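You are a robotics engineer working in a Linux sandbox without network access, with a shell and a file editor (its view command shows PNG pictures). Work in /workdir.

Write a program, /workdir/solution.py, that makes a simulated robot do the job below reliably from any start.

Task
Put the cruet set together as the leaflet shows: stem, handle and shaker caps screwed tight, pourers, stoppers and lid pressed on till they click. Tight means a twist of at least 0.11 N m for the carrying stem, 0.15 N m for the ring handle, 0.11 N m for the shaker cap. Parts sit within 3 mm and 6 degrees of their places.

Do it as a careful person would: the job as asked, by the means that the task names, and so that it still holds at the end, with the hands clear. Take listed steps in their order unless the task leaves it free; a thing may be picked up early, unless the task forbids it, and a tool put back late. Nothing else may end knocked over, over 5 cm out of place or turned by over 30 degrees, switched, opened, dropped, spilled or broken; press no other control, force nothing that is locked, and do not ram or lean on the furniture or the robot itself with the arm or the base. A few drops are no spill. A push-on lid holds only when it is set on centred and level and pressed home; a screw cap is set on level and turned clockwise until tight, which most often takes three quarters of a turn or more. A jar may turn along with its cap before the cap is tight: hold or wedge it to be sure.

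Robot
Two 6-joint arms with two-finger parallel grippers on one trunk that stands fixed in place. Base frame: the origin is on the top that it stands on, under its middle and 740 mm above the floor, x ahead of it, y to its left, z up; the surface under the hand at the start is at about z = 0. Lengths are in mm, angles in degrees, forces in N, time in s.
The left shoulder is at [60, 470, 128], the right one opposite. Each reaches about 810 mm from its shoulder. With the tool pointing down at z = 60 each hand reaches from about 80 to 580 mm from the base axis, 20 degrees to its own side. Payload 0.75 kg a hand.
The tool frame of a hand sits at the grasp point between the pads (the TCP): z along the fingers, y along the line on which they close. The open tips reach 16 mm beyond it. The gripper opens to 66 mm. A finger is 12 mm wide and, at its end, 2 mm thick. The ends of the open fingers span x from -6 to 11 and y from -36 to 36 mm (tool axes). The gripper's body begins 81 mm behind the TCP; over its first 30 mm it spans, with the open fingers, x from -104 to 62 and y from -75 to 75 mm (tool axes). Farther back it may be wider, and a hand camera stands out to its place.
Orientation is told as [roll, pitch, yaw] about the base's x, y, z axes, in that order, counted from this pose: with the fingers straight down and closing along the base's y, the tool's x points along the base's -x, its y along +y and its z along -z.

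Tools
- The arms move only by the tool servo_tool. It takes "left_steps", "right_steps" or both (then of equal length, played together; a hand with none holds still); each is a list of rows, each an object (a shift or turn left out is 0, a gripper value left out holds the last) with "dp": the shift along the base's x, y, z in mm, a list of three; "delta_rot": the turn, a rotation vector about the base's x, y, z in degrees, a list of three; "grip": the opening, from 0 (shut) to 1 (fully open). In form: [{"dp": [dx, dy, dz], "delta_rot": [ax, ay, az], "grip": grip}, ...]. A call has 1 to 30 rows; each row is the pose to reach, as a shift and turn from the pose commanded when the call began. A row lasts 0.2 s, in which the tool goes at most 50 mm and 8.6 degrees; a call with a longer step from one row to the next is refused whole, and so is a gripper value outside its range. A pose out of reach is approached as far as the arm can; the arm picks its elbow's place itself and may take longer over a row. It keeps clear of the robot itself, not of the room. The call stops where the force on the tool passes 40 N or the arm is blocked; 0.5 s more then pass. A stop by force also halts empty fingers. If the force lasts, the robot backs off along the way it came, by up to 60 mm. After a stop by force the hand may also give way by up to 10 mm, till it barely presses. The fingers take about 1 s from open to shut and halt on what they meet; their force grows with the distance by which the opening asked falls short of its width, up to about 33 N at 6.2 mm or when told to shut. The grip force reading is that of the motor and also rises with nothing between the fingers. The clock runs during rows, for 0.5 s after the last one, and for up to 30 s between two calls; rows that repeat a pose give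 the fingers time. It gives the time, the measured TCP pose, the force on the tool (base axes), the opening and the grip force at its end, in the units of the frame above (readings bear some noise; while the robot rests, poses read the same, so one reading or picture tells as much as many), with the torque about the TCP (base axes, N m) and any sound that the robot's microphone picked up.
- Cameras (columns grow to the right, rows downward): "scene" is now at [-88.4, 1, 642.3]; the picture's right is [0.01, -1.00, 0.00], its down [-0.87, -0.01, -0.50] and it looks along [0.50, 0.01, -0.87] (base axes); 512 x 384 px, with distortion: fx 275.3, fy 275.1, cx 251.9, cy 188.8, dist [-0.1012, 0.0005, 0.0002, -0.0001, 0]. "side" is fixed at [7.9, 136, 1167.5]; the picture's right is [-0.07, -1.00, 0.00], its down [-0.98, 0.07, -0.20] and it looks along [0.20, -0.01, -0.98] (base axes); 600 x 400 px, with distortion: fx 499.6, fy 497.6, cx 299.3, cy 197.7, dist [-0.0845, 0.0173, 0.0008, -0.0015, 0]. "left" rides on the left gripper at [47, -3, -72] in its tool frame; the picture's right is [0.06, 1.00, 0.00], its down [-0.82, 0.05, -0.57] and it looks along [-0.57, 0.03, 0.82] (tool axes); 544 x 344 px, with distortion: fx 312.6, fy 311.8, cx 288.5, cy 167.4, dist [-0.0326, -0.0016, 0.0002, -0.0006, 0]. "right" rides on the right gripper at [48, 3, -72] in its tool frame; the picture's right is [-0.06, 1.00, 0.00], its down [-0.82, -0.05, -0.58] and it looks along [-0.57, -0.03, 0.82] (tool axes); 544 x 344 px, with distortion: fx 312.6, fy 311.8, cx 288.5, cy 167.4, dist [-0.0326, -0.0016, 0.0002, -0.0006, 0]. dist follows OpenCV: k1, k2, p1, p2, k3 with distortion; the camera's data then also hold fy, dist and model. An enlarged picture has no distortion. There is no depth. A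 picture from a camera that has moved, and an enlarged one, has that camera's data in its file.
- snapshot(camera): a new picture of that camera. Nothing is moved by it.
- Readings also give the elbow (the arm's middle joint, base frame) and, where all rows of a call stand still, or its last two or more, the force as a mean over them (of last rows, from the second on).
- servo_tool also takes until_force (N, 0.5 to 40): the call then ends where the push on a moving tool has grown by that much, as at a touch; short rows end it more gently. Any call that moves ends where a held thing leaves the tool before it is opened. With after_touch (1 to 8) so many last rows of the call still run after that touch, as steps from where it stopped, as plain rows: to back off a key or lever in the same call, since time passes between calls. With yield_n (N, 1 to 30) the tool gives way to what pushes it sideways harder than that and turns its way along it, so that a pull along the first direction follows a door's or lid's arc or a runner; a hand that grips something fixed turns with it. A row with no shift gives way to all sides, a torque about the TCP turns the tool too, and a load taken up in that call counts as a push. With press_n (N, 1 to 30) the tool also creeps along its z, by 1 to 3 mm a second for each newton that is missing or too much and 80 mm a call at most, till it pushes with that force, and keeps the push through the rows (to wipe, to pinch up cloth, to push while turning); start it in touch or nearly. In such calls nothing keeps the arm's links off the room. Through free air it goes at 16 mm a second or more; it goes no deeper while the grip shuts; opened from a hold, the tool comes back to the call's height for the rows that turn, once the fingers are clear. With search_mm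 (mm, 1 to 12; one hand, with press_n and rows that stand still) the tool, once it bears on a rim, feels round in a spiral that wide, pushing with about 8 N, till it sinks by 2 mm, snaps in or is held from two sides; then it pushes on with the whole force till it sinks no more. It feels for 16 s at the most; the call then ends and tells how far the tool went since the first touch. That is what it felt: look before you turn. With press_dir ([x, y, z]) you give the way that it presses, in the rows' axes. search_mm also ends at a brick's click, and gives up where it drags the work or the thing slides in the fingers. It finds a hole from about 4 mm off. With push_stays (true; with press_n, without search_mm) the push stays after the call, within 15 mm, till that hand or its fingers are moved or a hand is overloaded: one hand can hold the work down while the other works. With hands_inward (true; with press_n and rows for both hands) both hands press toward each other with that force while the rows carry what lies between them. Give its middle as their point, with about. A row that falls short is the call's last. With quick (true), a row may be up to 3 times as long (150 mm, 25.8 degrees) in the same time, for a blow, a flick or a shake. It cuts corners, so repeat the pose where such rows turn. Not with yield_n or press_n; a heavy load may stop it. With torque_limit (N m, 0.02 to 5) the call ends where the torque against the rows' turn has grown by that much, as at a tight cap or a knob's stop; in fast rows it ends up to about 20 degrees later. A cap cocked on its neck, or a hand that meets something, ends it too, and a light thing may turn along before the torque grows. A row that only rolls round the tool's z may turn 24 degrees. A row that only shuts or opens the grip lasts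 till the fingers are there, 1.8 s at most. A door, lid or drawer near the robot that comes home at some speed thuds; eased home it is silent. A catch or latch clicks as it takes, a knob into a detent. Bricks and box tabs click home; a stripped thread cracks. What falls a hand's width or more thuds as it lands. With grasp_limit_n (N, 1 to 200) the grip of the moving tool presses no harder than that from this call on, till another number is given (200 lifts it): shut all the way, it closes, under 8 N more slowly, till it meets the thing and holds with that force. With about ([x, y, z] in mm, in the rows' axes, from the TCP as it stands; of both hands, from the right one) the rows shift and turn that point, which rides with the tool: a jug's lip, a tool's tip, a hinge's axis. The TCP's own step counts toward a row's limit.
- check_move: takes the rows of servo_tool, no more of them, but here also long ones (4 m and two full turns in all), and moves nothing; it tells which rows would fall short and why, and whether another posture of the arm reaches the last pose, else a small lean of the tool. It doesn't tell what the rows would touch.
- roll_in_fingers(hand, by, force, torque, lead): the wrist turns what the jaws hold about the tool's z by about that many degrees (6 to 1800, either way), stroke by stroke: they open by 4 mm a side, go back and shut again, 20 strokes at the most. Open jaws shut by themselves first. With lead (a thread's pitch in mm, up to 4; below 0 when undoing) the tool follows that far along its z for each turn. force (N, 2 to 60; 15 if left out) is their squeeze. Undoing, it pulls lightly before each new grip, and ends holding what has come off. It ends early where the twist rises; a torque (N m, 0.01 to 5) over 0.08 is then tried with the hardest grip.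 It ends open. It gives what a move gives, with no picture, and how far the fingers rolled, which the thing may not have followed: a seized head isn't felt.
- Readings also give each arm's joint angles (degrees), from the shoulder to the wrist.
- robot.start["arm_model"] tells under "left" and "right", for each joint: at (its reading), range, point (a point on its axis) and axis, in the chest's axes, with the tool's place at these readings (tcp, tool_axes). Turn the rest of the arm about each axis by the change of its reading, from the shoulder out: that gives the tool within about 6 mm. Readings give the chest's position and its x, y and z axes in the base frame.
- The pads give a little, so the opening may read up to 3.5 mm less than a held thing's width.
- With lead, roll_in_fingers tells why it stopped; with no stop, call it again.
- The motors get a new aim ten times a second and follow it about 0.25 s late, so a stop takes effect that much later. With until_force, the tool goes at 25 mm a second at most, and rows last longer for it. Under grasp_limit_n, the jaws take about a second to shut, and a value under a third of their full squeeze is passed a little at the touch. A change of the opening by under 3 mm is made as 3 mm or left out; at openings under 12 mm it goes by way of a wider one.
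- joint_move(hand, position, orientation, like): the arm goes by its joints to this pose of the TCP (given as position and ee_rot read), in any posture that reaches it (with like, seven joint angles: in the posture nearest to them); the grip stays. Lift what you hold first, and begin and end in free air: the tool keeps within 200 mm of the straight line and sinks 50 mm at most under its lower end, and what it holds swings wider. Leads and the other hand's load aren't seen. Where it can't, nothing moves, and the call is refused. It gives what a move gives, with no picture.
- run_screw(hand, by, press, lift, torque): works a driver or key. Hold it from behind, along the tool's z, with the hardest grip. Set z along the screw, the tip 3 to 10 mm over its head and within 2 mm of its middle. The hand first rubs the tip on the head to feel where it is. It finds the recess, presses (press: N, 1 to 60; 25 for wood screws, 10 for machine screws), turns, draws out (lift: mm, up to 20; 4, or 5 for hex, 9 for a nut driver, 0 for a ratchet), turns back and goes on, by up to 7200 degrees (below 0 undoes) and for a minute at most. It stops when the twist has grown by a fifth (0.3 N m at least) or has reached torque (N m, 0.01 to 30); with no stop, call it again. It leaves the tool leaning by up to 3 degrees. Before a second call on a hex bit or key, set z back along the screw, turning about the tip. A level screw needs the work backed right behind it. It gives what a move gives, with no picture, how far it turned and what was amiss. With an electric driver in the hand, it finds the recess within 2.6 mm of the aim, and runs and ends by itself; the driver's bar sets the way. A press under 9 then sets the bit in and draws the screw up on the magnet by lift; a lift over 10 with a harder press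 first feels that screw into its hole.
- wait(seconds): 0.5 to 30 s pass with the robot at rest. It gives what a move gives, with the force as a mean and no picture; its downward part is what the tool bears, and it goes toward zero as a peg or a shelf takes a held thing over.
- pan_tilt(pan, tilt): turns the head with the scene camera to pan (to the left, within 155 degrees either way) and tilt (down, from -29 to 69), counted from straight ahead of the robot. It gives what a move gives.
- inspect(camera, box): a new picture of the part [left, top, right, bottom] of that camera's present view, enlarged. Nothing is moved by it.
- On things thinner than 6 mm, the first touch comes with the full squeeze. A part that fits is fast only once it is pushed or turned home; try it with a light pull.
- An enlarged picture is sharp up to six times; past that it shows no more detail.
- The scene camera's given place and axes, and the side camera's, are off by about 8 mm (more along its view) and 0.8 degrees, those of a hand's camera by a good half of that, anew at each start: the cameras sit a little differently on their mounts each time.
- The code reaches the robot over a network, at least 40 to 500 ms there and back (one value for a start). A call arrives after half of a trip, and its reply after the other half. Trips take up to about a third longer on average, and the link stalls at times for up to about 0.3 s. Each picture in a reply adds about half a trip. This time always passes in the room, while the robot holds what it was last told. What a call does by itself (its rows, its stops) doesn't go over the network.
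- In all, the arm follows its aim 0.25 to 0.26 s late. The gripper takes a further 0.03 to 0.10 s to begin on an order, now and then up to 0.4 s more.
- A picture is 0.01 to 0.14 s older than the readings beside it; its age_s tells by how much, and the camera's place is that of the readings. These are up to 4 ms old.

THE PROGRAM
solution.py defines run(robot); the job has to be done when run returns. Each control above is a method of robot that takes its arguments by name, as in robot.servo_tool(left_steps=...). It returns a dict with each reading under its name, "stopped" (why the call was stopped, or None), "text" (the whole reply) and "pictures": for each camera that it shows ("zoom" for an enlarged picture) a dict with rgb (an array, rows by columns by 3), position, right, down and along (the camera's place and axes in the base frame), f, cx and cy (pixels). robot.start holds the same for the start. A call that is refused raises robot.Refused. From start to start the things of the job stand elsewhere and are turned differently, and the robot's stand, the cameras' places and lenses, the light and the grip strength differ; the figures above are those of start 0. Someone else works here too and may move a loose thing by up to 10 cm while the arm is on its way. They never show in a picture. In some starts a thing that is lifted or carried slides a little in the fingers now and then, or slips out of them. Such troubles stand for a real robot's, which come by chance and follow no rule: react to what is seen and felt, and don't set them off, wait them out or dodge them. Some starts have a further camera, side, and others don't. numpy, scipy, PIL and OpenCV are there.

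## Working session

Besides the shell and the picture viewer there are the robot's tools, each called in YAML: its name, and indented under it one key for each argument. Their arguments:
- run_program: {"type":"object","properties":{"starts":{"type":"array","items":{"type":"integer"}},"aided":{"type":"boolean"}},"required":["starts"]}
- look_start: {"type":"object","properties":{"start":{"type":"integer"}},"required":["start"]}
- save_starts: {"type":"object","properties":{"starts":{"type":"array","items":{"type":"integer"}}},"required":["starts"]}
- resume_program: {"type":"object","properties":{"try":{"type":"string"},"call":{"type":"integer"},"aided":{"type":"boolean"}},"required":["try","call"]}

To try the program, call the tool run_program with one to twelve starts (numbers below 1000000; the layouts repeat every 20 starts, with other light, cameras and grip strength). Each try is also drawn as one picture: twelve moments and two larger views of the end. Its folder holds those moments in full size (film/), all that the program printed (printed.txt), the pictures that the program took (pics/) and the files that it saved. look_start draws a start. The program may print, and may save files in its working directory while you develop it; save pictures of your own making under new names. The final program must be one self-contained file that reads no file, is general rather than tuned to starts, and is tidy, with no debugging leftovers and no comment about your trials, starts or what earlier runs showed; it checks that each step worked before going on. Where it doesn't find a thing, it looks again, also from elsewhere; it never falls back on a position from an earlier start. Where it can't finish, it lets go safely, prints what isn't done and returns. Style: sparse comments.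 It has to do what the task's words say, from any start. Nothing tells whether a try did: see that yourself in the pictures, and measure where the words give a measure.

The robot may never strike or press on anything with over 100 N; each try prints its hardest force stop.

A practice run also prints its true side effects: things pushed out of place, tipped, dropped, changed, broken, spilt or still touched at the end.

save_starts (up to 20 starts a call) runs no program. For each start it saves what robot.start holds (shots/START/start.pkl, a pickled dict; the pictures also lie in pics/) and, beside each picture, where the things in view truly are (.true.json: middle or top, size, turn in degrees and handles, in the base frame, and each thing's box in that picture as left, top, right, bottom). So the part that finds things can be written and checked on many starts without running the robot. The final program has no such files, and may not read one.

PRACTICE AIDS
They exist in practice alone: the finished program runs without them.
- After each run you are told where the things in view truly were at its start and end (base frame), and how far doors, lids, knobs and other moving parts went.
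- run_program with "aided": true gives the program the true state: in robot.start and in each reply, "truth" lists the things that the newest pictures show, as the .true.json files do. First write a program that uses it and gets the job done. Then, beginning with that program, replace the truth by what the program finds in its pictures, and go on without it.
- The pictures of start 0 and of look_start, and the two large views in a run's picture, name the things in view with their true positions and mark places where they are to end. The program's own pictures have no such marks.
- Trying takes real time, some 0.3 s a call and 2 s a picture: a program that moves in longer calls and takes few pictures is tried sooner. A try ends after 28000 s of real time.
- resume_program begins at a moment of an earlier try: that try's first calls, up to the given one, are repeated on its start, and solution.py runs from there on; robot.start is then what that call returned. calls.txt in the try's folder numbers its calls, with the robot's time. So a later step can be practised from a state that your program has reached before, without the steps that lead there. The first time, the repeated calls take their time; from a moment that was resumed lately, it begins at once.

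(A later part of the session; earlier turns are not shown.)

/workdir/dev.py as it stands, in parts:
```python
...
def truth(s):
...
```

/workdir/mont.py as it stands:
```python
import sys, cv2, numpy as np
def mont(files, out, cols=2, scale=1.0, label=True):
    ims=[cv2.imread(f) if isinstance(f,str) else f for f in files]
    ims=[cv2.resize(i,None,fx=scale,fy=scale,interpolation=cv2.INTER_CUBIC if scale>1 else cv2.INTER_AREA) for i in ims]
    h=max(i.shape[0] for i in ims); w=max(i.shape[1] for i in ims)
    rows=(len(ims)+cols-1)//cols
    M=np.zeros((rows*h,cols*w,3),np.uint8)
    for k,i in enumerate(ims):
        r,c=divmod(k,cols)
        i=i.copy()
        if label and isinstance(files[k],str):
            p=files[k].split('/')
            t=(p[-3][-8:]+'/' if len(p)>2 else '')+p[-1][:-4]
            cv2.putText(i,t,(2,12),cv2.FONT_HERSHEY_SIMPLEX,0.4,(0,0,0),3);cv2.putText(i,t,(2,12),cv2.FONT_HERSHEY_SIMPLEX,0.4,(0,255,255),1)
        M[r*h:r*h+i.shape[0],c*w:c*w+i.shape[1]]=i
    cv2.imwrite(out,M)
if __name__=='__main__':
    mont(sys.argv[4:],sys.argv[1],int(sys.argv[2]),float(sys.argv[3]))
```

```bash
cd /workdir; cat src/job.py
```

```text
# ---------------------------------------------------------------- the job

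class Seat:
    """Where a part belongs on its base, and how deep it goes in or on from the first touch."""

    def __init__(self, base, place, depth):
        self.base, self.place, self.depth = base, place, depth

    @property
    def pose(self):
        return self.base.pose @ self.place


class Bench:
    """The things on the table as last seen, and the two arms that look at them."""

    def __init__(self, robot):
        self.robot = robot
        self.arms = [Arm(robot, hand) for hand in SIDE]
        self.block = Thing('block', BLOCK)
        self.parts, self.cups, self.trays = {}, [], []
        for name, kind, base, height, depth in STEPS:
            part = self.parts[name] = Thing(name, kind)
            part.goal = Seat(self.parts.get(base, self.block), frame([*SEATS.get(name, (0, 0)), height]), depth)

    def things(self):
        return [t for t in (self.block, *self.parts.values(), *self.cups) if t.pose is not None]

    def update(self):
        for part in self.parts.values():
            if part.base:
                part.pose = part.base.pose @ part.place

    def room(self, *skip):
        held = [arm.load for arm in self.arms]
        prisms = [p for t in self.things() if t not in skip and t not in held for p in t.prisms()]
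        prisms += [(0, 0, 0, 2000, 2000, 0, -7), (0, 0, 0, 0, 0, 58, 30), (-20, 0, 0, 20, 0, 32, 700)]
        prisms += [(*shoulder(hand)[:2], 0, 0, 0, r, top) for hand in SIDE for r, top in ((115, 25), (75, 180))]
        far = apply(self.block.pose, BLOCK.points)[:, 0].max()
        for T in self.trays:
            prisms.append((*T[:2, 3], bearing(T[:, 0]), *TRAY_HALF, 0, TRAY_FLOOR - 7))
            for s, axis in itertools.product((-1, 1), (0, 1)):
                half = TRAY_HALF * (np.arange(2) != axis)
                edge = apply(T, np.r_[s * (TRAY_HALF - 2) * (np.arange(2) == axis), 0])
                prisms.append((*edge[:2], bearing(T[:, 0]), *half, 2, TRAY_RIM))
                far = max(far, edge[0])
        prisms += [(far + 540, 0, 0, 500, 2000, 0, 130), (far + 570, 0, 0, 500, 2000, 0, 320)]
        return Room(prisms)

    def travel(self, arm, T):
        arm.anchor()
        arm.follow(route(self.room(), arm, T), stride=40.0)

    def park(self, arm):
        state = state_of(arm.pose)
        T = frame_of([250, 540 * SIDE[arm.hand], 240, 20 * SIDE[arm.hand], 0, state[5] if arm.load else 0])
        if np.linalg.norm(state[:3] - T[:3, 3]) > 30:
            self.travel(arm, T)

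    def make_way(self, arm):
        for other in self.arms:
            if other is not arm:
                self.park(other)

    def screens(self, thing):
        """The shapes that may hide parts of a thing."""
        near = [t for t in self.things() if t is not thing and t.kind is not BLOCK
                and np.linalg.norm(t.middle[:2] - thing.middle[:2]) < 110 + thing.kind.radius]
        return [(t.kind.shapes, t.pose) for t in near + [self.block] * (thing.base is self.block)]

    def block_views(self, arm):
        """Tool frames from which the hand's camera sees the block well, in varied postures."""
        room, target = self.room(), apply(self.block.pose, BLOCK_TOP * Z)
        ahead = bearing(target - shoulder(arm.hand))
        for roll, wanted, distance in ((0, 0, 290), (-70, -20, 260), (-140, 15, 270), (0, -35, 240),
                                       (70, 10, 260), (140, 25, 290)):
            options = []
            for lean, extra in itertools.product(range(-40, 50, 5), (0, 40, 80)):
                T = frame_of([0, 0, 0, ahead + roll, 0, lean])
                sight = unit([-0.36, 0, 0.93])
                T = shifted(T, target - apply(T, arm.mount[:3, 3] + (distance + extra) * sight))
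                cost = strain(arm.hand, T) + ((lean - wanted) / 12) ** 2 + extra / 30
                if cost < 40 and T[2, 3] > 130 and body_clearance(room, arm.hand, T) > 29:
                    if room.clearance(apply(T, finger_points(66)) - 25 * Z) > 29:
                        options.append((cost, T))
            if options:
                yield min(options, key=lambda o: o[0])[1]

    def calibrate(self, hands=SIDE):
        """Finds each arm's joint offsets, and the block's place, from views of the block."""
        seen, guess = [], self.block.pose

        def solve():
            def misfit(x):
                block = step_pose(guess, np.r_[x[12:14], 0, 0, 0, x[14]])
                out = [x[:12] / np.tile([1, 0.7, 0.7, 2.5, 2, 3], 2), x[12:] / [8, 8, 1.5]]
                for k, q, camera, fit, weight in seen:
                    arm = self.arms[k]
                    truly = fk(arm.hand, q + x[6 * k:6 * k + 6]) @ arm.mount
                    out.append(weight @ pose_gap(camera @ inv(truly) @ block, fit))
                return np.concatenate(out)

            x = np.r_[self.arms[0].offsets, self.arms[1].offsets, pose_gap(self.block.pose, guess)[[0, 1, 5]]]
            x = optimize.least_squares(misfit, x, loss='soft_l1', f_scale=1.5).x
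            self.arms[0].offsets, self.arms[1].offsets = x[:6], x[6:12]
            self.block.pose = step_pose(guess, np.r_[x[12:14], 0, 0, 0, x[14]])

        for k, arm in enumerate(self.arms):
            if arm.hand not in hands: continue
            self.park(arm)
            arm.find_mount()
            arm.open_to(66)
            for T in self.block_views(arm):
                self.travel(arm, T)
                view = arm.view(padded(apply(self.block.pose, BLOCK.points), 25))
                prior = belief(20, 3)
                fit = refine([view], BLOCK.shapes, self.block.pose, prior, search=35)
                fit = refine([view], BLOCK.shapes, self.block.pose, prior, start=fit.pose)
                if fit.share > 0.62 and fit.count > 80:
                    spread = np.linalg.inv(fit.information + 1e-6 * np.eye(6)) + np.diag([0.25] * 3 + [0.02] * 3)
                    weight = np.linalg.inv(np.linalg.cholesky(spread))
                    seen.append((k, ik(arm.hand, arm.read), view.camera, fit.pose, weight))
                    solve()
            self.park(arm)

    def examine(self, arm, thing, search=10.0, about=None):
        """Fits a thing that is not in the hand to a new picture from the hand's camera."""
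        T, kind = thing.pose, thing.kind
        points = apply(T, kind.points)
        view = arm.view(padded(points, search + 3))
        pivot = (thing.middle if about is None else about) - T[:3, 3]
        if thing.upright:
            prior = belief([6, 6, 1.5], [0.5, 0.5, 8], pivot=pivot)
        else:
            prior = belief([6, 6, 1.5], [3, 3, 15], pivot=pivot)
        others = self.screens(thing)
        fit = refine([view], kind.shapes, T, prior, others, search)
        return refine([view], kind.shapes, T, prior, others, start=fit.pose)

    def examine_load(self, arm):
        """Fits the held thing to a new picture; it may have slid or swung between the pads."""
        part, tool = arm.load, arm.pose
        view = arm.view(padded(apply(part.pose, part.kind.points), 6))
        tool = arm.pose
        T = tool @ arm.in_hand
        prior = belief([3, 0.4, 3], [0.8, 4, 1.5], tool[:3, :3], apply(tool, PAD) - T[:3, 3])
        fit = refine([view], part.kind.shapes, T, prior, search=5)
        fit = refine([view], part.kind.shapes, T, prior, start=fit.pose)
        if fit.share > 0.4:
            arm.in_hand = inv(tool) @ fit.pose
            part.pose = fit.pose
        return fit


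STEPS = [('stem', STEM, 'block', BLOCK_TOP, 46 - BLOCK_TOP),
         ('oil cruet', OIL, 'block', POCKET_FLOOR, BLOCK_TOP - POCKET_FLOOR),
         ('vinegar cruet', VINEGAR, 'block', POCKET_FLOOR, BLOCK_TOP - POCKET_FLOOR),
         ('oil pourer', POURER, 'oil cruet', 93.3, 11.7),
         ('vinegar pourer', POURER, 'vinegar cruet', 80.3, 11.7),
         ('oil stopper', STOPPER, 'oil pourer', 23.3, 13.7),
         ('vinegar stopper', STOPPER, 'vinegar pourer', 23.3, 13.7),
         ('salt shaker', SHAKER, 'block', POCKET_FLOOR, BLOCK_TOP - POCKET_FLOOR),
         ('pepper shaker', SHAKER, 'block', POCKET_FLOOR, BLOCK_TOP - POCKET_FLOOR),
         ('salt cap', CAP, 'salt shaker', 50.0, 12.0),
         ('pepper cap', CAP, 'pepper shaker', 50.0, 12.0),
         ('pot', POT, 'block', POCKET_FLOOR, BLOCK_TOP - POCKET_FLOOR),
         ('lid', LID, 'pot', 61.5, 8.5),
         ('ring', RING, 'stem', 120.0, 10.0)]
THREADS = {STEM: (1440, 0.11), CAP: (240, 0.11), RING: (500, 0.15)}
STEP = [12]
NAIL = np.array([3.5, 0, TIP])
PUSH_FITS = (POURER, STOPPER, LID)
PLAY = 5.5


def rested(T, part):
    """A fitted pose without the tilt and spin that only stand for its errors."""
    if T[2, 2] > 0.9:
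        middle = apply(T, part.kind.grip_height * Z)
        return standing(middle - part.kind.grip_height * Z, bearing(T[:, 0]))
    axis = T[:3, 2]
    level = unit(np.cross(Z, axis))
    level *= np.sign(level @ part.pose[:3, 1]) or 1
    return frame(T[:3, 3], np.column_stack([np.cross(level, axis), level, axis]))


def headroom(kind, pose):
    """How far the pads must rise from their grip for the fingertips to clear the thing."""
    return apply(pose, kind.points)[:, 2].max() - apply(pose, kind.grip_height * Z)[2] + 20


class Job(Bench):

    def awkwardness(self, room, arm, T, opening, rise):
        cost = 0.7 * strain(arm.hand, T) + 0.5 * strain(arm.hand, shifted(T, rise * Z))
        if cost > 60:
            return np.inf
        body = body_clearance(room, arm.hand, T)
        if body < 5:
            return np.inf
        fingers = room.clearance(apply(T, finger_points(opening)))
        return cost + (max(0, 7 - fingers) / 2) ** 2 + (max(0, 22 - body) / 5) ** 2

    def best_grip(self, arm, part, pose, lean, room, rise=0.0):
        """The least awkward tool frame, with its cost, for holding a part that lies at a pose."""
        kind = part.kind
        tools = [pose @ grasp(kind, spin, lean) for spin in grip_spins(kind, pose)]
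        rise = max(rise, headroom(kind, pose))
        costs = [self.awkwardness(room, arm, T, kind.width + 2 * PLAY, rise) for T in tools]
        return min(costs), tools[int(np.argmin(costs))]

    def choose(self, part, goal, rise):
        """The cost, the arm and the tool frames with which a part is best taken and set down."""
        if part.upright:
            leans = [(lean, (lean / 15) ** 2) for lean in range(-50, 55, 5)]
        else:
            leans = [(s * lean, ((lean - 65) / 15) ** 2) for lean in range(50, 105, 5) for s in (-1, 1)]
        room, best = self.room(part), (np.inf, None, None, None)
        for lean, cost in sorted(leans, key=lambda option: option[1]):
            for arm in self.arms:
                if cost < best[0] and fits_in_hand(part.kind, lean):
                    first, take = self.best_grip(arm, part, part.pose, lean, room)
                    if cost + first < best[0]:
                        second, put = self.best_grip(arm, part, goal, lean, room, rise)
                        if cost + first + second < best[0]:
                            best = (cost + first + second, arm, take, put)
        return best

    def straddle(self, arm, part, take):
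        """Brings the open fingers round a part; returns the tool frame where they are."""
        kind, grip = part.kind, inv(part.pose) @ take
        rise = headroom(kind, part.pose)
        self.make_way(arm)
        self.travel(arm, shifted(take, rise * Z))
        arm.open_to(kind.width + 2 * PLAY + 10)
        fit = self.examine(arm, part)
        if fit.share < 0.4:
            raise Setback(f'the {part.name} is not where it was seen')
        part.pose = rested(fit.pose, part)
        take = part.pose @ grip
        arm.open_to(kind.width + 2 * PLAY)
        above = shifted(take, (rise - 8) * Z)
        arm.settle(above, PAD, within=1.2)
        if rise > 45:
            arm.glide(above, shifted(take, 8 * Z), stride=12)
            above = shifted(take, 6 * Z)
            arm.settle(above, PAD, within=0.8)
        arm.glide(above, take, stride=7)
        return take

    def grip(self, arm, part):
        arm.shut()
        if abs(arm.width - part.kind.width + 1.5) > 3.5:
            raise Setback(f'the {part.name} is not between the fingers')

    def let_go(self, arm, part):
        """Opens the fingers and lifts them clear."""
        here, arm.load = arm.pose, None
        arm.open_to(part.kind.width + 2 * PLAY)
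        arm.glide(here, shifted(here, headroom(part.kind, part.pose) * Z), stride=10)

    def pick(self, arm, part, take):
        take = self.straddle(arm, part, take)
        self.grip(arm, part)
        in_hand = inv(arm.pose) @ part.pose
        in_hand[1, 3] -= apply(in_hand, part.kind.grip_height * Z)[1]
        arm.load, arm.in_hand, part.base = part, in_hand, None
        self.examine_load(arm)
        arm.glide(take, shifted(take, 45 * Z), stride=8)

    def seating(self, arm, goal, like):
        """The tool frame near the given one that brings the held part to a goal."""
        spin = bearing((inv(goal) @ like @ arm.in_hand)[:, 0])
        if arm.load.kind.period == 90:
            spin = 90 * round(spin / 90)
        return goal @ standing([0, 0, 0], spin) @ inv(arm.in_hand)

    def insert(self, arm, put):
        """Carries the held part over its seat and feels it into the mouth."""
        part, seat = arm.load, arm.load.goal
        self.examine_load(arm)
        put = self.seating(arm, seat.pose, put)
        self.travel(arm, shifted(put, (seat.depth + 24) * Z))
        fit = self.examine(arm, seat.base, search=6, about=seat.pose[:3, 3])
        if fit.share < 0.4:
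            raise Setback(f'the {seat.base.name} is not where it was seen')
        goal = standing(apply(fit.pose, seat.place[:3, 3]), bearing(fit.pose[:, 0]))
        seat.base.pose = goal @ inv(seat.place)
        if seat.base.base:
            seat.base.place = inv(seat.base.base.pose) @ seat.base.pose
        self.update()
        for k in range(8):
            self.examine_load(arm)
            put, foot = self.seating(arm, goal, put), arm.in_hand[:3, 3]
            nudge = 0.9 * np.sqrt(max(k - 1, 0) / 2) * turn(137.5 * k * Z) @ X
            above, below = (shifted(put, nudge + (seat.depth + dz) * Z) for dz in (4, -7))
            arm.settle(above, foot)
            arm.glide(above, below, stride=3)
            log('   peck', k, nudge[:2], part.pose[:3, 3] - goal[:3, 3], 'mouth', seat.depth, brief(self.robot, part.name))
            if part.pose[2, 3] < goal[2, 3] + seat.depth - 3:
                break
            arm.glide(below, shifted(above, 8 * Z))
        else:
            raise Setback(f'the {part.name} does not go into its place')
        arm.glide(below, shifted(put, nudge - 2 * Z), stride=3)
        log('   seated', part.pose[:3, 3] - goal[:3, 3], part.pose[:3, 2], brief(self.robot, part.name))
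        self.let_go(arm, part)

    def place(self, part):
        seat = part.goal
        cost, arm, take, put = self.choose(part, seat.pose, seat.depth + 24)
        log('PLACE', part.name, cost, arm and (arm.hand, state_of(take), state_of(put)))
        if arm is None:
            raise Setback(f'neither arm can bring the {part.name} to its place')
        self.pick(arm, part, take)
        self.insert(arm, put)
        fit = self.examine(arm, part, search=5)
        part.pose = rested(fit.pose, part)
        part.base, part.place = seat.base, inv(seat.base.pose) @ part.pose
        log('   placed', part.pose[:3, 3], 'off seat', part.pose[:3, 3] - seat.pose[:3, 3], brief(self.robot, part.name, seat.base.name))

    def swing(self, arm, part):
        """The widest range of headings, from high to low, through which the hand can turn on a part."""
        room, kind = self.room(part), part.kind
        upright = standing(part.pose[:3, 3])
        ahead = bearing(upright[:3, 3] - shoulder(arm.hand))
        best, run = [], []
        for heading in ahead + np.arange(150, -151, -10):
            T = upright @ grasp(kind, heading, 0)
            free = (strain(arm.hand, shifted(T, headroom(kind, upright) * Z)) < np.inf
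                    and body_clearance(room, arm.hand, T) > 9
                    and room.clearance(apply(T, finger_points(kind.width + 2 * PLAY))) > 2.5)
            run = run + [heading] if free else []
            best = max(best, run, key=len)
        return (best[0], best[-1]) if best else (0, 0)

    def screw(self, part):
        kind, (thread, twist) = part.kind, THREADS[part.kind]
        swings = {arm: self.swing(arm, part) for arm in self.arms}
        arm = max(swings, key=lambda a: min(swings[a][0] - swings[a][1], 200) - np.linalg.norm(part.middle - shoulder(a.hand)) / 3)
        high, low = swings[arm]
        log('SCREW', part.name, arm.hand, [np.round(v) for v in swings.values()])
        if high - low < 40:
            raise Setback(f'neither hand has room to turn the {part.name}')

        def first_heading():
            return high - ((high - bearing(part.pose[:, 0])) % 180 if kind is RING else 0)

        def tool(h):
            return standing(part.pose[:3, 3]) @ grasp(kind, h, 0)

        heading = first_heading()
        heading += wrap(state_of(self.straddle(arm, part, tool(heading)))[3] - heading)
        self.grip(arm, part)
        felt = []
        while part.turned < thread + 700:
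            if heading < low + 6:
                arm.open_to(66 if kind is RING else kind.width + 2 * PLAY)
                arm.play([tool(h) for h in np.linspace(heading, first_heading(), 2 + int((first_heading() - heading) / 8))])
                heading = first_heading()
                if np.linalg.norm(apply(arm.pose, PAD) - apply(tool(heading), PAD)) > 2:
                    arm.settle(tool(heading), PAD, within=1.2)
                self.grip(arm, part)
            ahead = thread - 50 - part.turned
            step = min(heading - low, max(ahead, STEP[0]))
            headings = np.linspace(heading, heading - step, 2 + int(step / (7.5 if ahead > 12 else 4)))[1:]
            stop = arm.command([arm.aim_for(tool(h), force=2 if ahead > 12 else 6) for h in headings])
            done = step - wrap(state_of(arm.pose)[3] - heading + step)
            heading, part.turned = heading - done, part.turned + done
            miss = apply(arm.pose, PAD) - apply(part.pose, kind.grip_height * Z)
            across = arm.pose[:3, 1]
            part.pose = standing(part.pose[:3, 3] + across * (miss @ across), bearing(part.pose[:, 0]) - done)
            felt.append(arm.twist)
            log('   stroke', round(done), round(part.turned), 'twist', round(arm.twist, 2), miss, stop or '', brief(self.robot, part.name, 'block'))
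            if stop or (len(felt) > 4 and sum(f > 0.22 for f in felt[-4:]) >= 3):
                break
        checkpoint(self, 'tight_' + part.name.split()[0])
        self.let_go(arm, part)
        self.find_block(arm)

    def find_block(self, arm):
        fit = self.examine(arm, self.block, search=12)
        if fit.share > 0.5:
            self.block.pose = standing([*fit.pose[:2, 3], 0], bearing(fit.pose[:, 0]))
            self.update()

    def press(self, part):
        kind = part.kind
        top, opening = (23.3, 13) if kind is POURER else (kind.height, 0)
        room, best = self.room(part), (np.inf, None, None)
        for lean, arm in itertools.product((0, -5, 5, -10, 10, -15, 15, -20, 20, -25, 25), self.arms):
            for spin in range(0, 360, 15) if (lean / 5) ** 2 < best[0] else ():
                R = turn(spin * Z) @ turn(lean * Y) @ DOWN
                T = standing(part.pose[:3, 3]) @ frame(top * Z - R @ NAIL, R)
                best = min(best, (self.awkwardness(room, arm, T, opening, 30) + (lean / 5) ** 2, arm, T), key=lambda b: b[0])
        cost, arm, T = best
        log('PRESS', part.name, cost, arm and (arm.hand, state_of(T)))
        if arm is None:
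            raise Setback(f'neither hand can press on the {part.name}')
        self.make_way(arm)
        self.travel(arm, shifted(T, (kind.height - top + 22) * Z))
        arm.open_to(kind.width + 20)
        fit = self.examine(arm, part, search=6)
        if fit.share < 0.4:
            raise Setback(f'the {part.name} is not where it was put')
        T = shifted(T, apply(fit.pose, top * Z) - apply(part.pose, top * Z))
        part.pose = rested(fit.pose, part)
        arm.open_to(opening)
        above = shifted(T, (kind.height - top + 5) * Z)
        arm.settle(above, NAIL)
        arm.glide(above, T)
        for force in (5, 10, 15, 20, 25, 30, 35, 40, 45):
            stop = arm.command([arm.aim_for(T, force - d) for d in (3, 1.5, 0)])
            log('   press', force, pose_gap(arm.pose, T), arm.reply[arm.hand + '_contact_force'], stop or '', brief(self.robot, part.name))
            if stop or 'click' in arm.reply['text']:
                break
        arm.command([arm.aim_for(T, force * k) for k in (0.6, 0.3, 0)])
        arm.glide(T, shifted(T, (kind.height - top + 25) * Z), stride=8)
        arm.open_to(kind.width + 20)
        fit = self.examine(arm, part, search=6)
        part.pose = rested(fit.pose, part)
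        part.place = inv(part.base.pose) @ part.pose
        log('   pressed', 'off seat', part.pose[:3, 3] - part.goal.pose[:3, 3], brief(self.robot, part.name))
```

```bash
cd /workdir; cat src/devhook.py build.py mock.py dev.py tmp/m1.py tmp/s1.py; cat exp/e16.py
```

```text
# ---------------------------------------------------------------- development only
import pickle, os, time
np.set_printoptions(precision=2, suppress=True, linewidth=200)
_trace = open('trace.txt', 'w')
def log(*a):
    print(*a, file=_trace, flush=True)
class Spy:
    def __init__(s, robot):
        s.r = robot; s.n = 0; s.start = robot.start; s.Refused = robot.Refused; s.truth = robot.start.get('truth')
        if not s.start.get('pictures') or 'scene' not in s.start['pictures']:
            k = int(os.getcwd().split('start')[-1]) % 20
            s.start = dict(s.start, pictures=pickle.load(open(f'/workdir/shots/{k}/start.pkl', 'rb'))['pictures'])
    def __getattr__(s, name):
        f = getattr(s.r, name)
        def call(**kw):
            s.n += 1
            r = f(**kw)
            if r.get('truth'): s.truth = r['truth']
            if name not in ('inspect', 'snapshot'):
                h = kw.get('hand') or ('left' if 'left_steps' in kw else 'right')
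                rows = kw.get(h + '_steps', [{}])
                o = {k: v for k, v in kw.items() if 'steps' not in k and k not in ('like', 'position', 'orientation', 'hand', 'grasp_limit_n')}
                last = {k: np.round(v, 1).tolist() for k, v in rows[-1].items()}
                if h + '_position' in r:
                    log(f"#{s.n} t={r['t']} {name} {h} n={len(rows)} {list(last.values())} {o or ''} -> p={r[h+'_position']} r={r[h+'_ee_rot']} F={r[h+'_contact_force']} M={r[h+'_torque']} w={r[h+'_width']} g={r[h+'_grip_force']}", 'STOP' if r['stopped'] else '')
                extra = [l for l in r['text'].split('\n') if l and not l.startswith(('left_', 'right_', 't:', 'chest', 'head pan', 'truth')) and 'joints allow' not in l]
                if extra: log('     TEXT', ' | '.join(extra)[:600])
            return r
        return call
_refine = refine
_count = [0]
os.makedirs('fits', exist_ok=True)
def refine(views, shapes, guess, prior, others=(), search=0.0, start=None):
    f = _refine(views, shapes, guess, prior, others, search, start)
    if not search and not QUIET[0]:
        _count[0] += 1
        v = views[0]
        im = v.rgb[..., ::-1].copy()
        im[v.covered > 0] = im[v.covered > 0] // 2 + np.array([40, 0, 0], np.uint8)
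        for T, col in ((guess, (0, 255, 255)), (f.pose, (255, 0, 255))):
            for u in v.edges(shapes, T, others)[1]:
                cv2.circle(im, tuple(np.round(u * 16).astype(int)), 13, col, -1, cv2.LINE_AA, 4)
        cv2.putText(im, f'{_count[0]} {f.share:.2f} n{f.count}', (3, 14), 0, 0.5, (0, 0, 255), 1)
        cv2.imwrite(f'fits/{_count[0]:03d}.jpg', im)
        kinds = {k: g for k, g in globals().items() if isinstance(g, Kind) and g.shapes is shapes}
        pickle.dump(dict(jpg=cv2.imencode('.jpg', v.rgb, [cv2.IMWRITE_JPEG_QUALITY, 97, cv2.IMWRITE_JPEG_SAMPLING_FACTOR, cv2.IMWRITE_JPEG_SAMPLING_FACTOR_444])[1], f=v.f, centre=v.centre, camera=v.camera, covered=cv2.imencode('.png', v.covered)[1], kind=list(kinds), guess=guess, prior=prior, pose=f.pose, share=f.share,
                         others=[([k for k, g in globals().items() if isinstance(g, Kind) and g.shapes is o][0], T) for o, T in others]), open(f'fits/{_count[0]:03d}.pkl', 'wb'))
        log(f'   fit {_count[0]} {list(kinds)[0] if kinds else ""} call {SPY[0].n} share {f.share:.2f} n {f.count} moved', pose_gap(f.pose, guess), 'at', f.pose[:3, 3])
    return f
SPY = [None]; QUIET = [False]
def from_truth(job, robot):
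    tr = robot.start['truth']
    tr = tr['things'] if isinstance(tr, dict) else tr
    if isinstance(tr[0], list): tr = tr[0]
    names = {'carrying stem': 'stem', 'toothpick pot': 'pot', 'toothpick lid': 'lid', 'ring handle': 'ring'}
    for t in tr:
        if 'size' not in t: continue
        c = np.array(t['centre'], float); n = names.get(t['name'], t['name'])
        if n == 'cruet block': job.block.pose = standing([*c[:2], 0], t['yaw'])
        if n == 'shaker cap': n = 'salt cap' if c[1] > 0 else 'pepper cap'
        if n in job.parts:
            p = job.parts[n]
            R = turn(t['yaw'] * Z) @ turn(90 * Y * (t['tilt'] > 20))
            p.pose = frame(c - R[:, 2] * p.kind.height / 2, R)
            if t['tilt'] < 20: p.pose[2, 3] = 5 if p.kind is POURER else 4
    for names, d in ((('stem', 'pot', 'salt shaker', 'oil cruet'), (1.5, 4.5)), (('ring', 'lid', 'pepper shaker', 'vinegar cruet'), (2, -3))):
        c = np.mean([job.parts[n].pose[:2, 3] for n in names], axis=0) + d
        job.trays.append(standing([*c, 0], bearing(job.parts[names[2]].pose[:, 0]) + 90))
def true_state(robot, *names):
    r = robot.inspect(camera='scene', box=[130, 110, 400, 260])
    tr = r.get('truth') or []
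    if tr and isinstance(tr[0], list): tr = tr[0]
    log('     TRUE', *[(t['name'], *[v for k, v in t.items() if k not in ('name', 'box', 'size')]) for t in tr if any(n in t['name'] for n in names)])

def checkpoint(job, tag, **more):
    name = lambda t: t and t.name
    S = dict(arms=[(a.offsets, a.mount, a.nominal, a.in_hand, name(a.load), a.aim, a.sag, a.adrift) for a in job.arms], trays=job.trays, cups=[c.pose for c in job.cups], block=job.block.pose,
             parts={n: (p.pose, name(p.base), p.place) for n, p in job.parts.items()}, more=more, n=SPY[0].n)
    pickle.dump(S, open(f'cp_{tag}.pkl', 'wb')); log('CHECKPOINT', tag, 'call', SPY[0].n)
def restore(robot, path):
    job = Job(robot); S = pickle.load(open('/workdir/runs/' + path + '.pkl', 'rb')); get = lambda n: n and job.parts.get(n, job.block)
    job.trays = S['trays']; job.block.pose = S['block']; robot.n = S['n']
    for T in S['cups']: job.cups.append(Thing('cup', CUP)); job.cups[-1].pose = T
    for n, (T, b, pl) in S['parts'].items(): p = job.parts[n]; p.pose, p.base, p.place = T, get(b), pl
    for a, s in zip(job.arms, S['arms']): a.offsets, a.mount, a.nominal, a.in_hand = s[:4]; a.load = get(s[4]); a.aim, a.sag, a.adrift = s[5:]
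    return job, S['more']

ALIAS = {'stem': 'carrying stem', 'pot': 'toothpick pot', 'lid': 'toothpick lid', 'ring': 'ring handle', 'block': 'cruet block', 'salt cap': 'shaker cap', 'pepper cap': 'shaker cap'}
def brief(robot, *names):
    if not robot.start.get('truth'): return ''
    tr = robot.inspect(camera='scene', box=[100, 100, 420, 270]).get('truth') or []
    if tr and isinstance(tr[0], list): tr = tr[0]
    return ' '.join(f"<{n} {t['centre'][0]:.0f},{t['centre'][1]:.0f} z{t['foot_top_z'][0]:.0f}-{t['foot_top_z'][1]:.0f} y{t['yaw']:.0f} t{t['tilt']}>" for n in names for t in tr if t['name'] == ALIAS.get(n, n) and 'size' in t and not (t['name'] == 'shaker cap' and t['centre'][2] < 15))
def true_axis(job, robot):
    """Lying parts: tries all headings against a picture from above."""
    for part in job.parts.values():
        if part.pose is not None and not part.upright and part.name in WANT:
            arm = job.arms[int(part.pose[1, 3] < 0)]; mid = part.middle
            T = frame_of([*mid[:2], 75, bearing(mid - shoulder(arm.hand)), 0, 0]); job.travel(arm, shifted(T, 45 * Z))
            view = arm.view(padded(mid[None], 30)); fits = []; QUIET[0] = True
            for h in range(0, 360, 15):
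                R = turn(h * Z) @ turn(90 * Y); G = frame(mid - R[:, 2] * part.kind.height / 2, R)
                f = refine([view], part.kind.shapes, G, belief([6, 6, 1.5], [3, 3, 15], pivot=mid - G[:3, 3]), job.screens(part), 6); fits.append((f.share, h, f.pose))
            QUIET[0] = False; fits.sort(key=lambda f: -f[0]); log('AXIS', part.name, [(round(a, 2), h) for a, h, _ in fits[:5]])
            R = turn(fits[0][1] * Z) @ turn(90 * Y); part.pose = frame(mid, R); part.pose = rested(fits[0][2], part)
WANT = []
import sys
mods=['kin','fit','model','arm','plan','see','job']
import os
code=''.join(open(f'/workdir/src/{m}.py').read() for m in mods if os.path.exists(f'/workdir/src/{m}.py'))
for extra in sys.argv[1:]: code+=open(extra).read()
compile(code,'solution.py','exec')
open('/workdir/solution.py','w').write(code)
print(len(code.split('\n')),'lines')
"""Kinematic stand-in for the robot: tests planning and flow without pictures."""
import pickle, json, numpy as np, os
from dev import truth
def make(G, s):
    globals().update({k: G[k] for k in 'frame turn DOWN Rotation read_pose camera_frame inv SIDE step_pose turn_of ik'.split()})
    class R:
        class Refused(Exception): pass
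        def __init__(r):
            r.start = pickle.load(open(f'/workdir/shots/{s}/start.pkl', 'rb')); r.start['truth'] = truth(s)
            r.T = {h: read_pose(r.start, h) for h in SIDE}; r.w = {h: 66. for h in SIDE}; r.t = 0; r.calls = 0; r.pics = 0
            r.C = {h: inv(r.T[h]) @ camera_frame(r.start['pictures'][h]) for h in SIDE}; r.want = 20; r.job = None
        def reply(r):
            d = {'stopped': None, 'text': '', 't': round(r.t, 1)}
            for h in SIDE:
                d.update({h + '_position': r.T[h][:3, 3].round(2).tolist(), h + '_ee_rot': Rotation.from_matrix(r.T[h][:3, :3] @ DOWN).as_euler('xyz', degrees=True).round(2).tolist(),
                          h + '_width': r.w[h], h + '_contact_force': [0, 0, 0], h + '_torque': [0, 0, 0], h + '_grip_force': 0, h + '_joint angles': [0] * 7})
            return d
        def servo_tool(r, **kw):
            r.calls += 1
            for h in SIDE:
                rows = kw.get(h + '_steps')
                if not rows: continue
                assert len(rows) <= 30
                T0 = prev = r.T[h]; w0 = r.w[h]
                for row in rows:
                    T = step_pose(T0, np.r_[row.get('dp', [0, 0, 0]), row.get('delta_rot', [0, 0, 0])])
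                    assert np.linalg.norm(T[:3, 3] - prev[:3, 3]) < 50 and np.linalg.norm(turn_of(T @ inv(prev))) < 8.6, 'row too long'
                    prev = T; r.t += .2
                    if 'grip' in row: r.w[h] = row['grip'] * 66 if row['grip'] else r.want * (len(rows) > 1)
                r.T[h] = prev; r.t += .5
            return r.reply()
        def joint_move(r, hand, position, orientation, like):
            r.T[hand] = frame(position, Rotation.from_euler('xyz', orientation, degrees=True).as_matrix() @ DOWN); r.t += 1
            return r.reply()
        def inspect(r, camera, box):
            r.pics += 1
            p = dict(r.start['pictures'][camera])
            if camera in SIDE:
                C = r.T[camera] @ r.C[camera]; p.update(position=C[:3, 3], right=C[:3, 0], down=C[:3, 1], along=C[:3, 2])
            return {'pictures': {'zoom': p}, 'stopped': None, 'text': ''}
    G['refine'] = lambda views, shapes, guess, prior, others=(), search=0., start=None: G['Fit'](guess, 1., 200, np.eye(6) * 10)
    G['Arm'].SAG = np.zeros(6); G['Arm'].GIVE = np.zeros(6)
    robot = R(); grip = G.setdefault('_grip', G['Job'].grip)
    def wrapped(job, arm, part, *a):
        robot.want = part.kind.width - 1.5; return grip(job, arm, part, *a)
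    G['Job'].grip = wrapped
    return robot
def load(path='/workdir/solution.py'):
    G = {}
    os.makedirs('/workdir/tmp/mock', exist_ok=True); os.chdir('/workdir/tmp/mock')
    exec(compile(open(path).read(), path, 'exec'), G)
    return G
import pickle, json, os, sys
from mont import mont
def load_src(*names):
    code=''.join(open(f'/workdir/src/{n}.py').read() for n in names)
    g={}
    exec(compile(code,'src','exec'),g)
    return g
import cv2, numpy as np
np.set_printoptions(precision=2,suppress=True,linewidth=200)
def ld(path):
    L=pickle.load(open(path,'rb'))
    for p in L:
        if 'rgb' in p: p['rgb']=cv2.imdecode(p['rgb'],1)
    return L
def camframe(p):
    T=np.eye(4); R=np.column_stack([p['right'],p['down'],p['along']]); u,_,vt=np.linalg.svd(R); T[:3,:3]=u@vt; T[:3,3]=p['position']; return T
def draw(view,items,scale=1,others=(),img=None):
    im=cv2.resize(view.rgb[...,::-1],None,fx=scale,fy=scale,interpolation=cv2.INTER_CUBIC).copy() if img is None else img
    for shapes,T,col in items:
        P,uv,n=view.edges(shapes,T,others)
        for u in uv:
            cv2.circle(im,tuple(np.round(((u+0.5)*scale-0.5)*16).astype(int)),14,col,-1,cv2.LINE_AA,4)
    return im
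def truth(s):
    T={}
    for cam in ('scene','side','left','right'):
        f=f'/workdir/shots/{s}/pics/000_{cam}.true.json'
        if os.path.exists(f):
            for t in json.load(open(f))['things']:
                if 'size' in t: T[(t['name'],str(t['centre']))]=t
    return list(T.values())
import mock,os,traceback
G=mock.load()
for n in (20,41,63,43,103):
    os.makedirs(f'/workdir/tmp/mock/start{n}/fits',exist_ok=True); os.chdir(f'/workdir/tmp/mock/start{n}')
    r=mock.make(G,n%20)
    try: G['run'](r); print(n,'ok',r.t)
    except Exception: print(n,traceback.format_exc()[-600:])
from dev import *
import glob,time
G=load_src('kin','fit','model','arm','plan','see'); globals().update(G)
LIST=[('oil cruet',OIL,'green'),('vinegar cruet',VINEGAR,'red'),('pepper shaker',SHAKER,'black'),('pot',POT,'blue'),('lid',LID,'wood'),('oil pourer',OIL_POURER,'green'),('vinegar pourer',VINEGAR_POURER,'red'),('oil stopper',STOPPER,'green'),('vinegar stopper',STOPPER,'red'),('stem',STEM,'steel'),('cap',CAP,'grey'),('cap',CAP,'grey'),('salt shaker',SHAKER,'white'),('ring',RING,'steel'),('cup',CUP,'pale'),('cup',CUP,'pale')]
ims=[]; OBS={}
for f in [g for g in sorted(glob.glob('runs/019*/tiles.pkl')) if int(g[14:17]) in A]:
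    D=pickle.load(open(f,'rb'))
    for p in D['tiles']: p['rgb']=cv2.imdecode(p['rgb'],1)
    tr=D['truth']; tr=tr['things'] if isinstance(tr,dict) else tr
    if isinstance(tr[0],list): tr=tr[0]
    v=stitch(D['tiles']); F=Finder(v); out=[]; t0=time.time(); im=None; fits=[]
    for n,k,tint in [('block',BLOCK,'wood'),('tray',TRAY,'white'),('tray',TRAY,'white')]:
        t=Thing(n,k,tint); fit=F.locate(t,stances(k,False),(60,-450),(500,450)); t.pose=fit.pose; F.accept(t); fits.append(fit); out.append(f'{n} {fit.share:.2f}')
    b=[x for x in tr if x['name']=='cruet block'][0]; TB=standing([*b['centre'][:2],0],b['yaw']); c0=v.camera
    out.append(str(pose_gap(fits[0].pose,TB).round(1)))
    for t,T in zip(F.known,level(v,fits,TB)): t.pose=T; im=draw(v,[(t.kind.shapes,T,(255,0,255))],img=im)
    far=max(t.pose[0,3] for t in F.known[1:])+150
    for n,k,tint in LIST:
        t1=time.time()
        t=Thing(n,k,tint); poses=stances(k,False)+(stances(k,True) if k in (*POURERS,STOPPER) else [])
        fit=F.locate(t,poses,(20,-520),(far,520))
        if fit.pose is None: out.append(n+' none'); continue
        t.pose=fit.pose
        c=[x for x in tr if n in x['name'] and 'size' in x]
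        e=min([np.linalg.norm(np.array(x['centre'][:2])-t.middle[:2]) for x in c],default=-1)
        if fit.share>0.3: OBS.setdefault(n,[]).append(dict(views=[(v,None)],T=t.pose,guess=t.pose,prior=belief([4,4,.3],[.1,.1,8]),others=screens(t.pose,F.known))); F.accept(t)
        out.append(f'{n[:3]+n.split()[-1][:2]} {fit.share:.2f}/{e:.0f}{"!" if e>8 else ""}')
        im=draw(v,[(k.shapes,t.pose,(255,0,255) if fit.share>0.3 else (0,255,255))],img=im)
    print(f[5:17],f'{time.time()-t0:.1f}s',' '.join(out)); ims.append(im[:470])
mont(ims[:3],'tmp/a.png',1,1.0)
def run(robot):
    import pickle
    raw=robot; robot = SPY[0] = Spy(robot)
    job = Job(robot); from_truth(job, robot)
    for arm in job.arms[::-1]: job.park(arm)
    out=[]
    for v in (108,192):
        for u in (30,170,310):
            r=robot.inspect(camera='scene',box=[u,v,u+171,v+128]); p=dict(r['pictures']['zoom']); p['rgb']=cv2.imencode('.png',p['rgb'])[1]; p['truth']=r.get('truth'); out.append(p)
    for arm in job.arms:
        arm.find_mount(); log(arm.hand,pose_gap(arm.mount,arm.nominal))
    pickle.dump(dict(tiles=out,start={k:v for k,v in raw.start['pictures']['scene'].items() if k!='rgb'},head=raw.start['head pan, tilt'] if 'head pan, tilt' in raw.start else list(raw.start),truth=raw.start['truth']),open('tiles.pkl','wb'))
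```

View /workdir/start0/pics/000_scene.png

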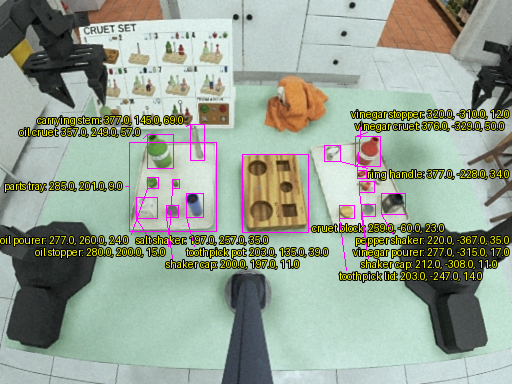

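```bash
cd /workdir; ls runs | tr '\n' ' '; ls shots | tr '\n' ' '; ls shots/0 shots/0/pics; cat dimfit.py; python3 - <<'E'
from dev import *
for t in truth(0): print({k:v for k,v in t.items() if k!='box'})
E
```

```text
002_start0 003_start0 004_start0 004_start1 005_start0 005_start1 005_start2 006_start0 007_start0 008_start0 009_start0 010_start0 011_start0 012_start0 013_start0 014_start0 015_start0 015_start21 016_start0 017_start0 018_start103 018_start20 018_start41 018_start43 018_start63 019_start120 019_start121 019_start122 019_start124 019_start125 019_start126 019_start127 019_start128 019_start129 019_start130 019_start131 019_start132 0 1 10 11 12 13 14 15 16 17 18 19 2 3 4 5 6 7 8 9 shots/0:
pics
start.pkl

shots/0/pics:
000_left.json
000_left.png
000_left.true.json
000_right.json
000_right.png
000_right.true.json
000_scene.json
000_scene.png
000_scene.true.json
000_side.json
000_side.png
000_side.true.json
from dev import *
G=load_src('kin','fit'); globals().update(G)
from scipy.spatial import cKDTree
def dimfit(make, par, obs, free, iters=6, verbose=True, sig=2.0):
    """obs: list of dict(views=[(view,ctx)], T, guess, prior). make(par,ctx)->shapes"""
    par=dict(par); p0=np.array([par[k] for k in free],float)
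    for it in range(iters):
        reach=[8,6,4,3,3,3,3,3,3,3][it]
        A=np.eye(len(free))/sig**2; b=-(np.array([par[k] for k in free])-p0)/sig**2
        store=[]; shares=[]
        for o in obs:
            T=o['T']; Jp=[];Jd=[];M=[];W=[]
            for v,ctx in o['views']:
                sh=make(par,ctx); P,uv,n=v.edges(sh,T,o.get('others',()),spacing=3)
                if len(P)<5: continue
                off,tr=v.match(uv,n,reach)
                cols=[]
                for k in free:
                    q=dict(par); q[k]+=0.1
                    P2,uv2,n2=v.edges(make(q,ctx),T,spacing=1.0)
                    P1,uv1,n1=(store_dense if k!=free[0] else v.edges(sh,T,spacing=1.0)); store_dense=(P1,uv1,n1)
                    def dist(Pd,ud,nd):
                        d,i=cKDTree(Pd).query(P); s=np.sign((nd[i]*n).sum(1))
                        return s*((ud[i]-uv)*nd[i]).sum(1)*(d<1.5)
                    cols.append((dist(P2,uv2,n2)-dist(P1,uv1,n1))/0.1)
                Jd.append(np.array(cols).T); Jp.append((pixel_rates(v,T,P)*n[...,None]).sum(1)); M.append(off); W.append(tr/(1+(off/(0.3*reach))**2)**2*0.3)
                shares.append(np.mean(tr*np.exp(-0.5*(off/1.2)**2)))
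            Jp,Jd,M,W=map(np.concatenate,(Jp,Jd,M,W))
            Hpp=Jp.T@(Jp*W[:,None])+o['prior']; Hpd=Jp.T@(Jd*W[:,None]); gp=Jp.T@(W*M)-o['prior']@pose_gap(T,o['guess'])
            K=np.linalg.solve(Hpp,Hpd)
            A+=Jd.T@(Jd*W[:,None])-Hpd.T@K; b+=Jd.T@(W*M)-K.T@gp
            store.append((Hpp,Hpd,gp))
        d=np.linalg.solve(A,b)
        for k,x in zip(free,d): par[k]+=x
        for o,(Hpp,Hpd,gp) in zip(obs,store): o['T']=step_pose(o['T'],np.linalg.solve(Hpp,gp-Hpd@d))
    sd=np.sqrt(np.diag(np.linalg.inv(A)))
    if verbose: print('share %.2f'%np.mean(shares),' '.join(f'{k}={par[k]:.2f}({s:.2f})' for k,s in zip(free,sd)))
    return par
class Wires:
    def __init__(s,segs): s.segs=segs
    def inside(s,p,m): return np.zeros(p.shape[:-1],bool)
    def contour(s,eye,step): return join([line(np.array(a,float),np.array(b,float),step) for a,b in s.segs])
def nominal(L,h):
    C=np.mean([inv(read_pose(p['read'],h))@camframe(p) for p in L if p['cam']==h],0)
    u,_,vt=np.linalg.svd(C[:3,:3]); C[:3,:3]=u@vt; return C
{'name': 'cruet block', 'centre': [259.0, -60.0, 23.0], 'size': [210.0, 150.0, 46.0], 'yaw': 4.0, 'tilt': 0, 'foot_top_z': [0.0, 46.0]}
{'name': 'oil cruet', 'centre': [357.0, 249.0, 57.0], 'size': [55.0, 55.0, 105.0], 'yaw': -87.0, 'tilt': 0, 'foot_top_z': [4.0, 109.0]}
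{'name': 'vinegar cruet', 'centre': [376.0, -329.0, 50.0], 'size': [49.0, 49.0, 92.0], 'yaw': -82.0, 'tilt': 0, 'foot_top_z': [4.0, 96.0]}
{'name': 'salt shaker', 'centre': [197.0, 257.0, 35.0], 'size': [34.0, 34.0, 62.0], 'yaw': -87.0, 'tilt': 0, 'foot_top_z': [4.0, 66.0]}
{'name': 'pepper shaker', 'centre': [220.0, -367.0, 35.0], 'size': [34.0, 34.0, 62.0], 'yaw': -82.0, 'tilt': 0, 'foot_top_z': [4.0, 66.0]}
{'name': 'toothpick pot', 'centre': [203.0, 135.0, 39.0], 'size': [33.0, 33.0, 70.0], 'yaw': -87.0, 'tilt': 0, 'foot_top_z': [4.0, 74.0]}
{'name': 'carrying stem', 'centre': [377.0, 145.0, 69.0], 'size': [22.0, 22.0, 130.0], 'yaw': -87.0, 'tilt': 0, 'foot_top_z': [4.0, 134.0]}
{'name': 'ring handle', 'centre': [377.0, -228.0, 34.0], 'size': [46.0, 18.0, 60.0], 'yaw': -82.0, 'tilt': 0, 'foot_top_z': [4.0, 64.0]}
{'name': 'oil pourer', 'centre': [277.0, 260.0, 24.0], 'size': [27.0, 27.0, 37.0], 'yaw': -87.0, 'tilt': 0, 'foot_top_z': [5.0, 42.0]}
{'name': 'oil stopper', 'centre': [280.0, 200.0, 15.0], 'size': [16.0, 16.0, 22.0], 'yaw': -87.0, 'tilt': 0, 'foot_top_z': [4.0, 26.0]}
{'name': 'vinegar pourer', 'centre': [277.0, -315.0, 17.0], 'size': [27.0, 27.0, 37.0], 'yaw': -122.0, 'tilt': 92, 'foot_top_z': [3.0, 31.0]}
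{'name': 'vinegar stopper', 'centre': [320.0, -310.0, 12.0], 'size': [16.0, 16.0, 22.0], 'yaw': 105.0, 'tilt': 90, 'foot_top_z': [4.0, 20.0]}
{'name': 'shaker cap', 'centre': [200.0, 197.0, 11.0], 'size': [31.0, 31.0, 14.0], 'yaw': -87.0, 'tilt': 0, 'foot_top_z': [4.0, 19.0]}
{'name': 'shaker cap', 'centre': [212.0, -308.0, 11.0], 'size': [31.0, 31.0, 14.0], 'yaw': -82.0, 'tilt': 0, 'foot_top_z': [4.0, 19.0]}
{'name': 'toothpick lid', 'centre': [203.0, -247.0, 14.0], 'size': [34.0, 34.0, 19.0], 'yaw': -82.0, 'tilt': 0, 'foot_top_z': [4.0, 23.0]}
{'name': 'parts tray', 'centre': [285.0, 201.0, 9.0], 'size': [210.0, 270.0, 17.0], 'yaw': -87.0, 'tilt': 0, 'foot_top_z': [0.0, 17.0]}
```

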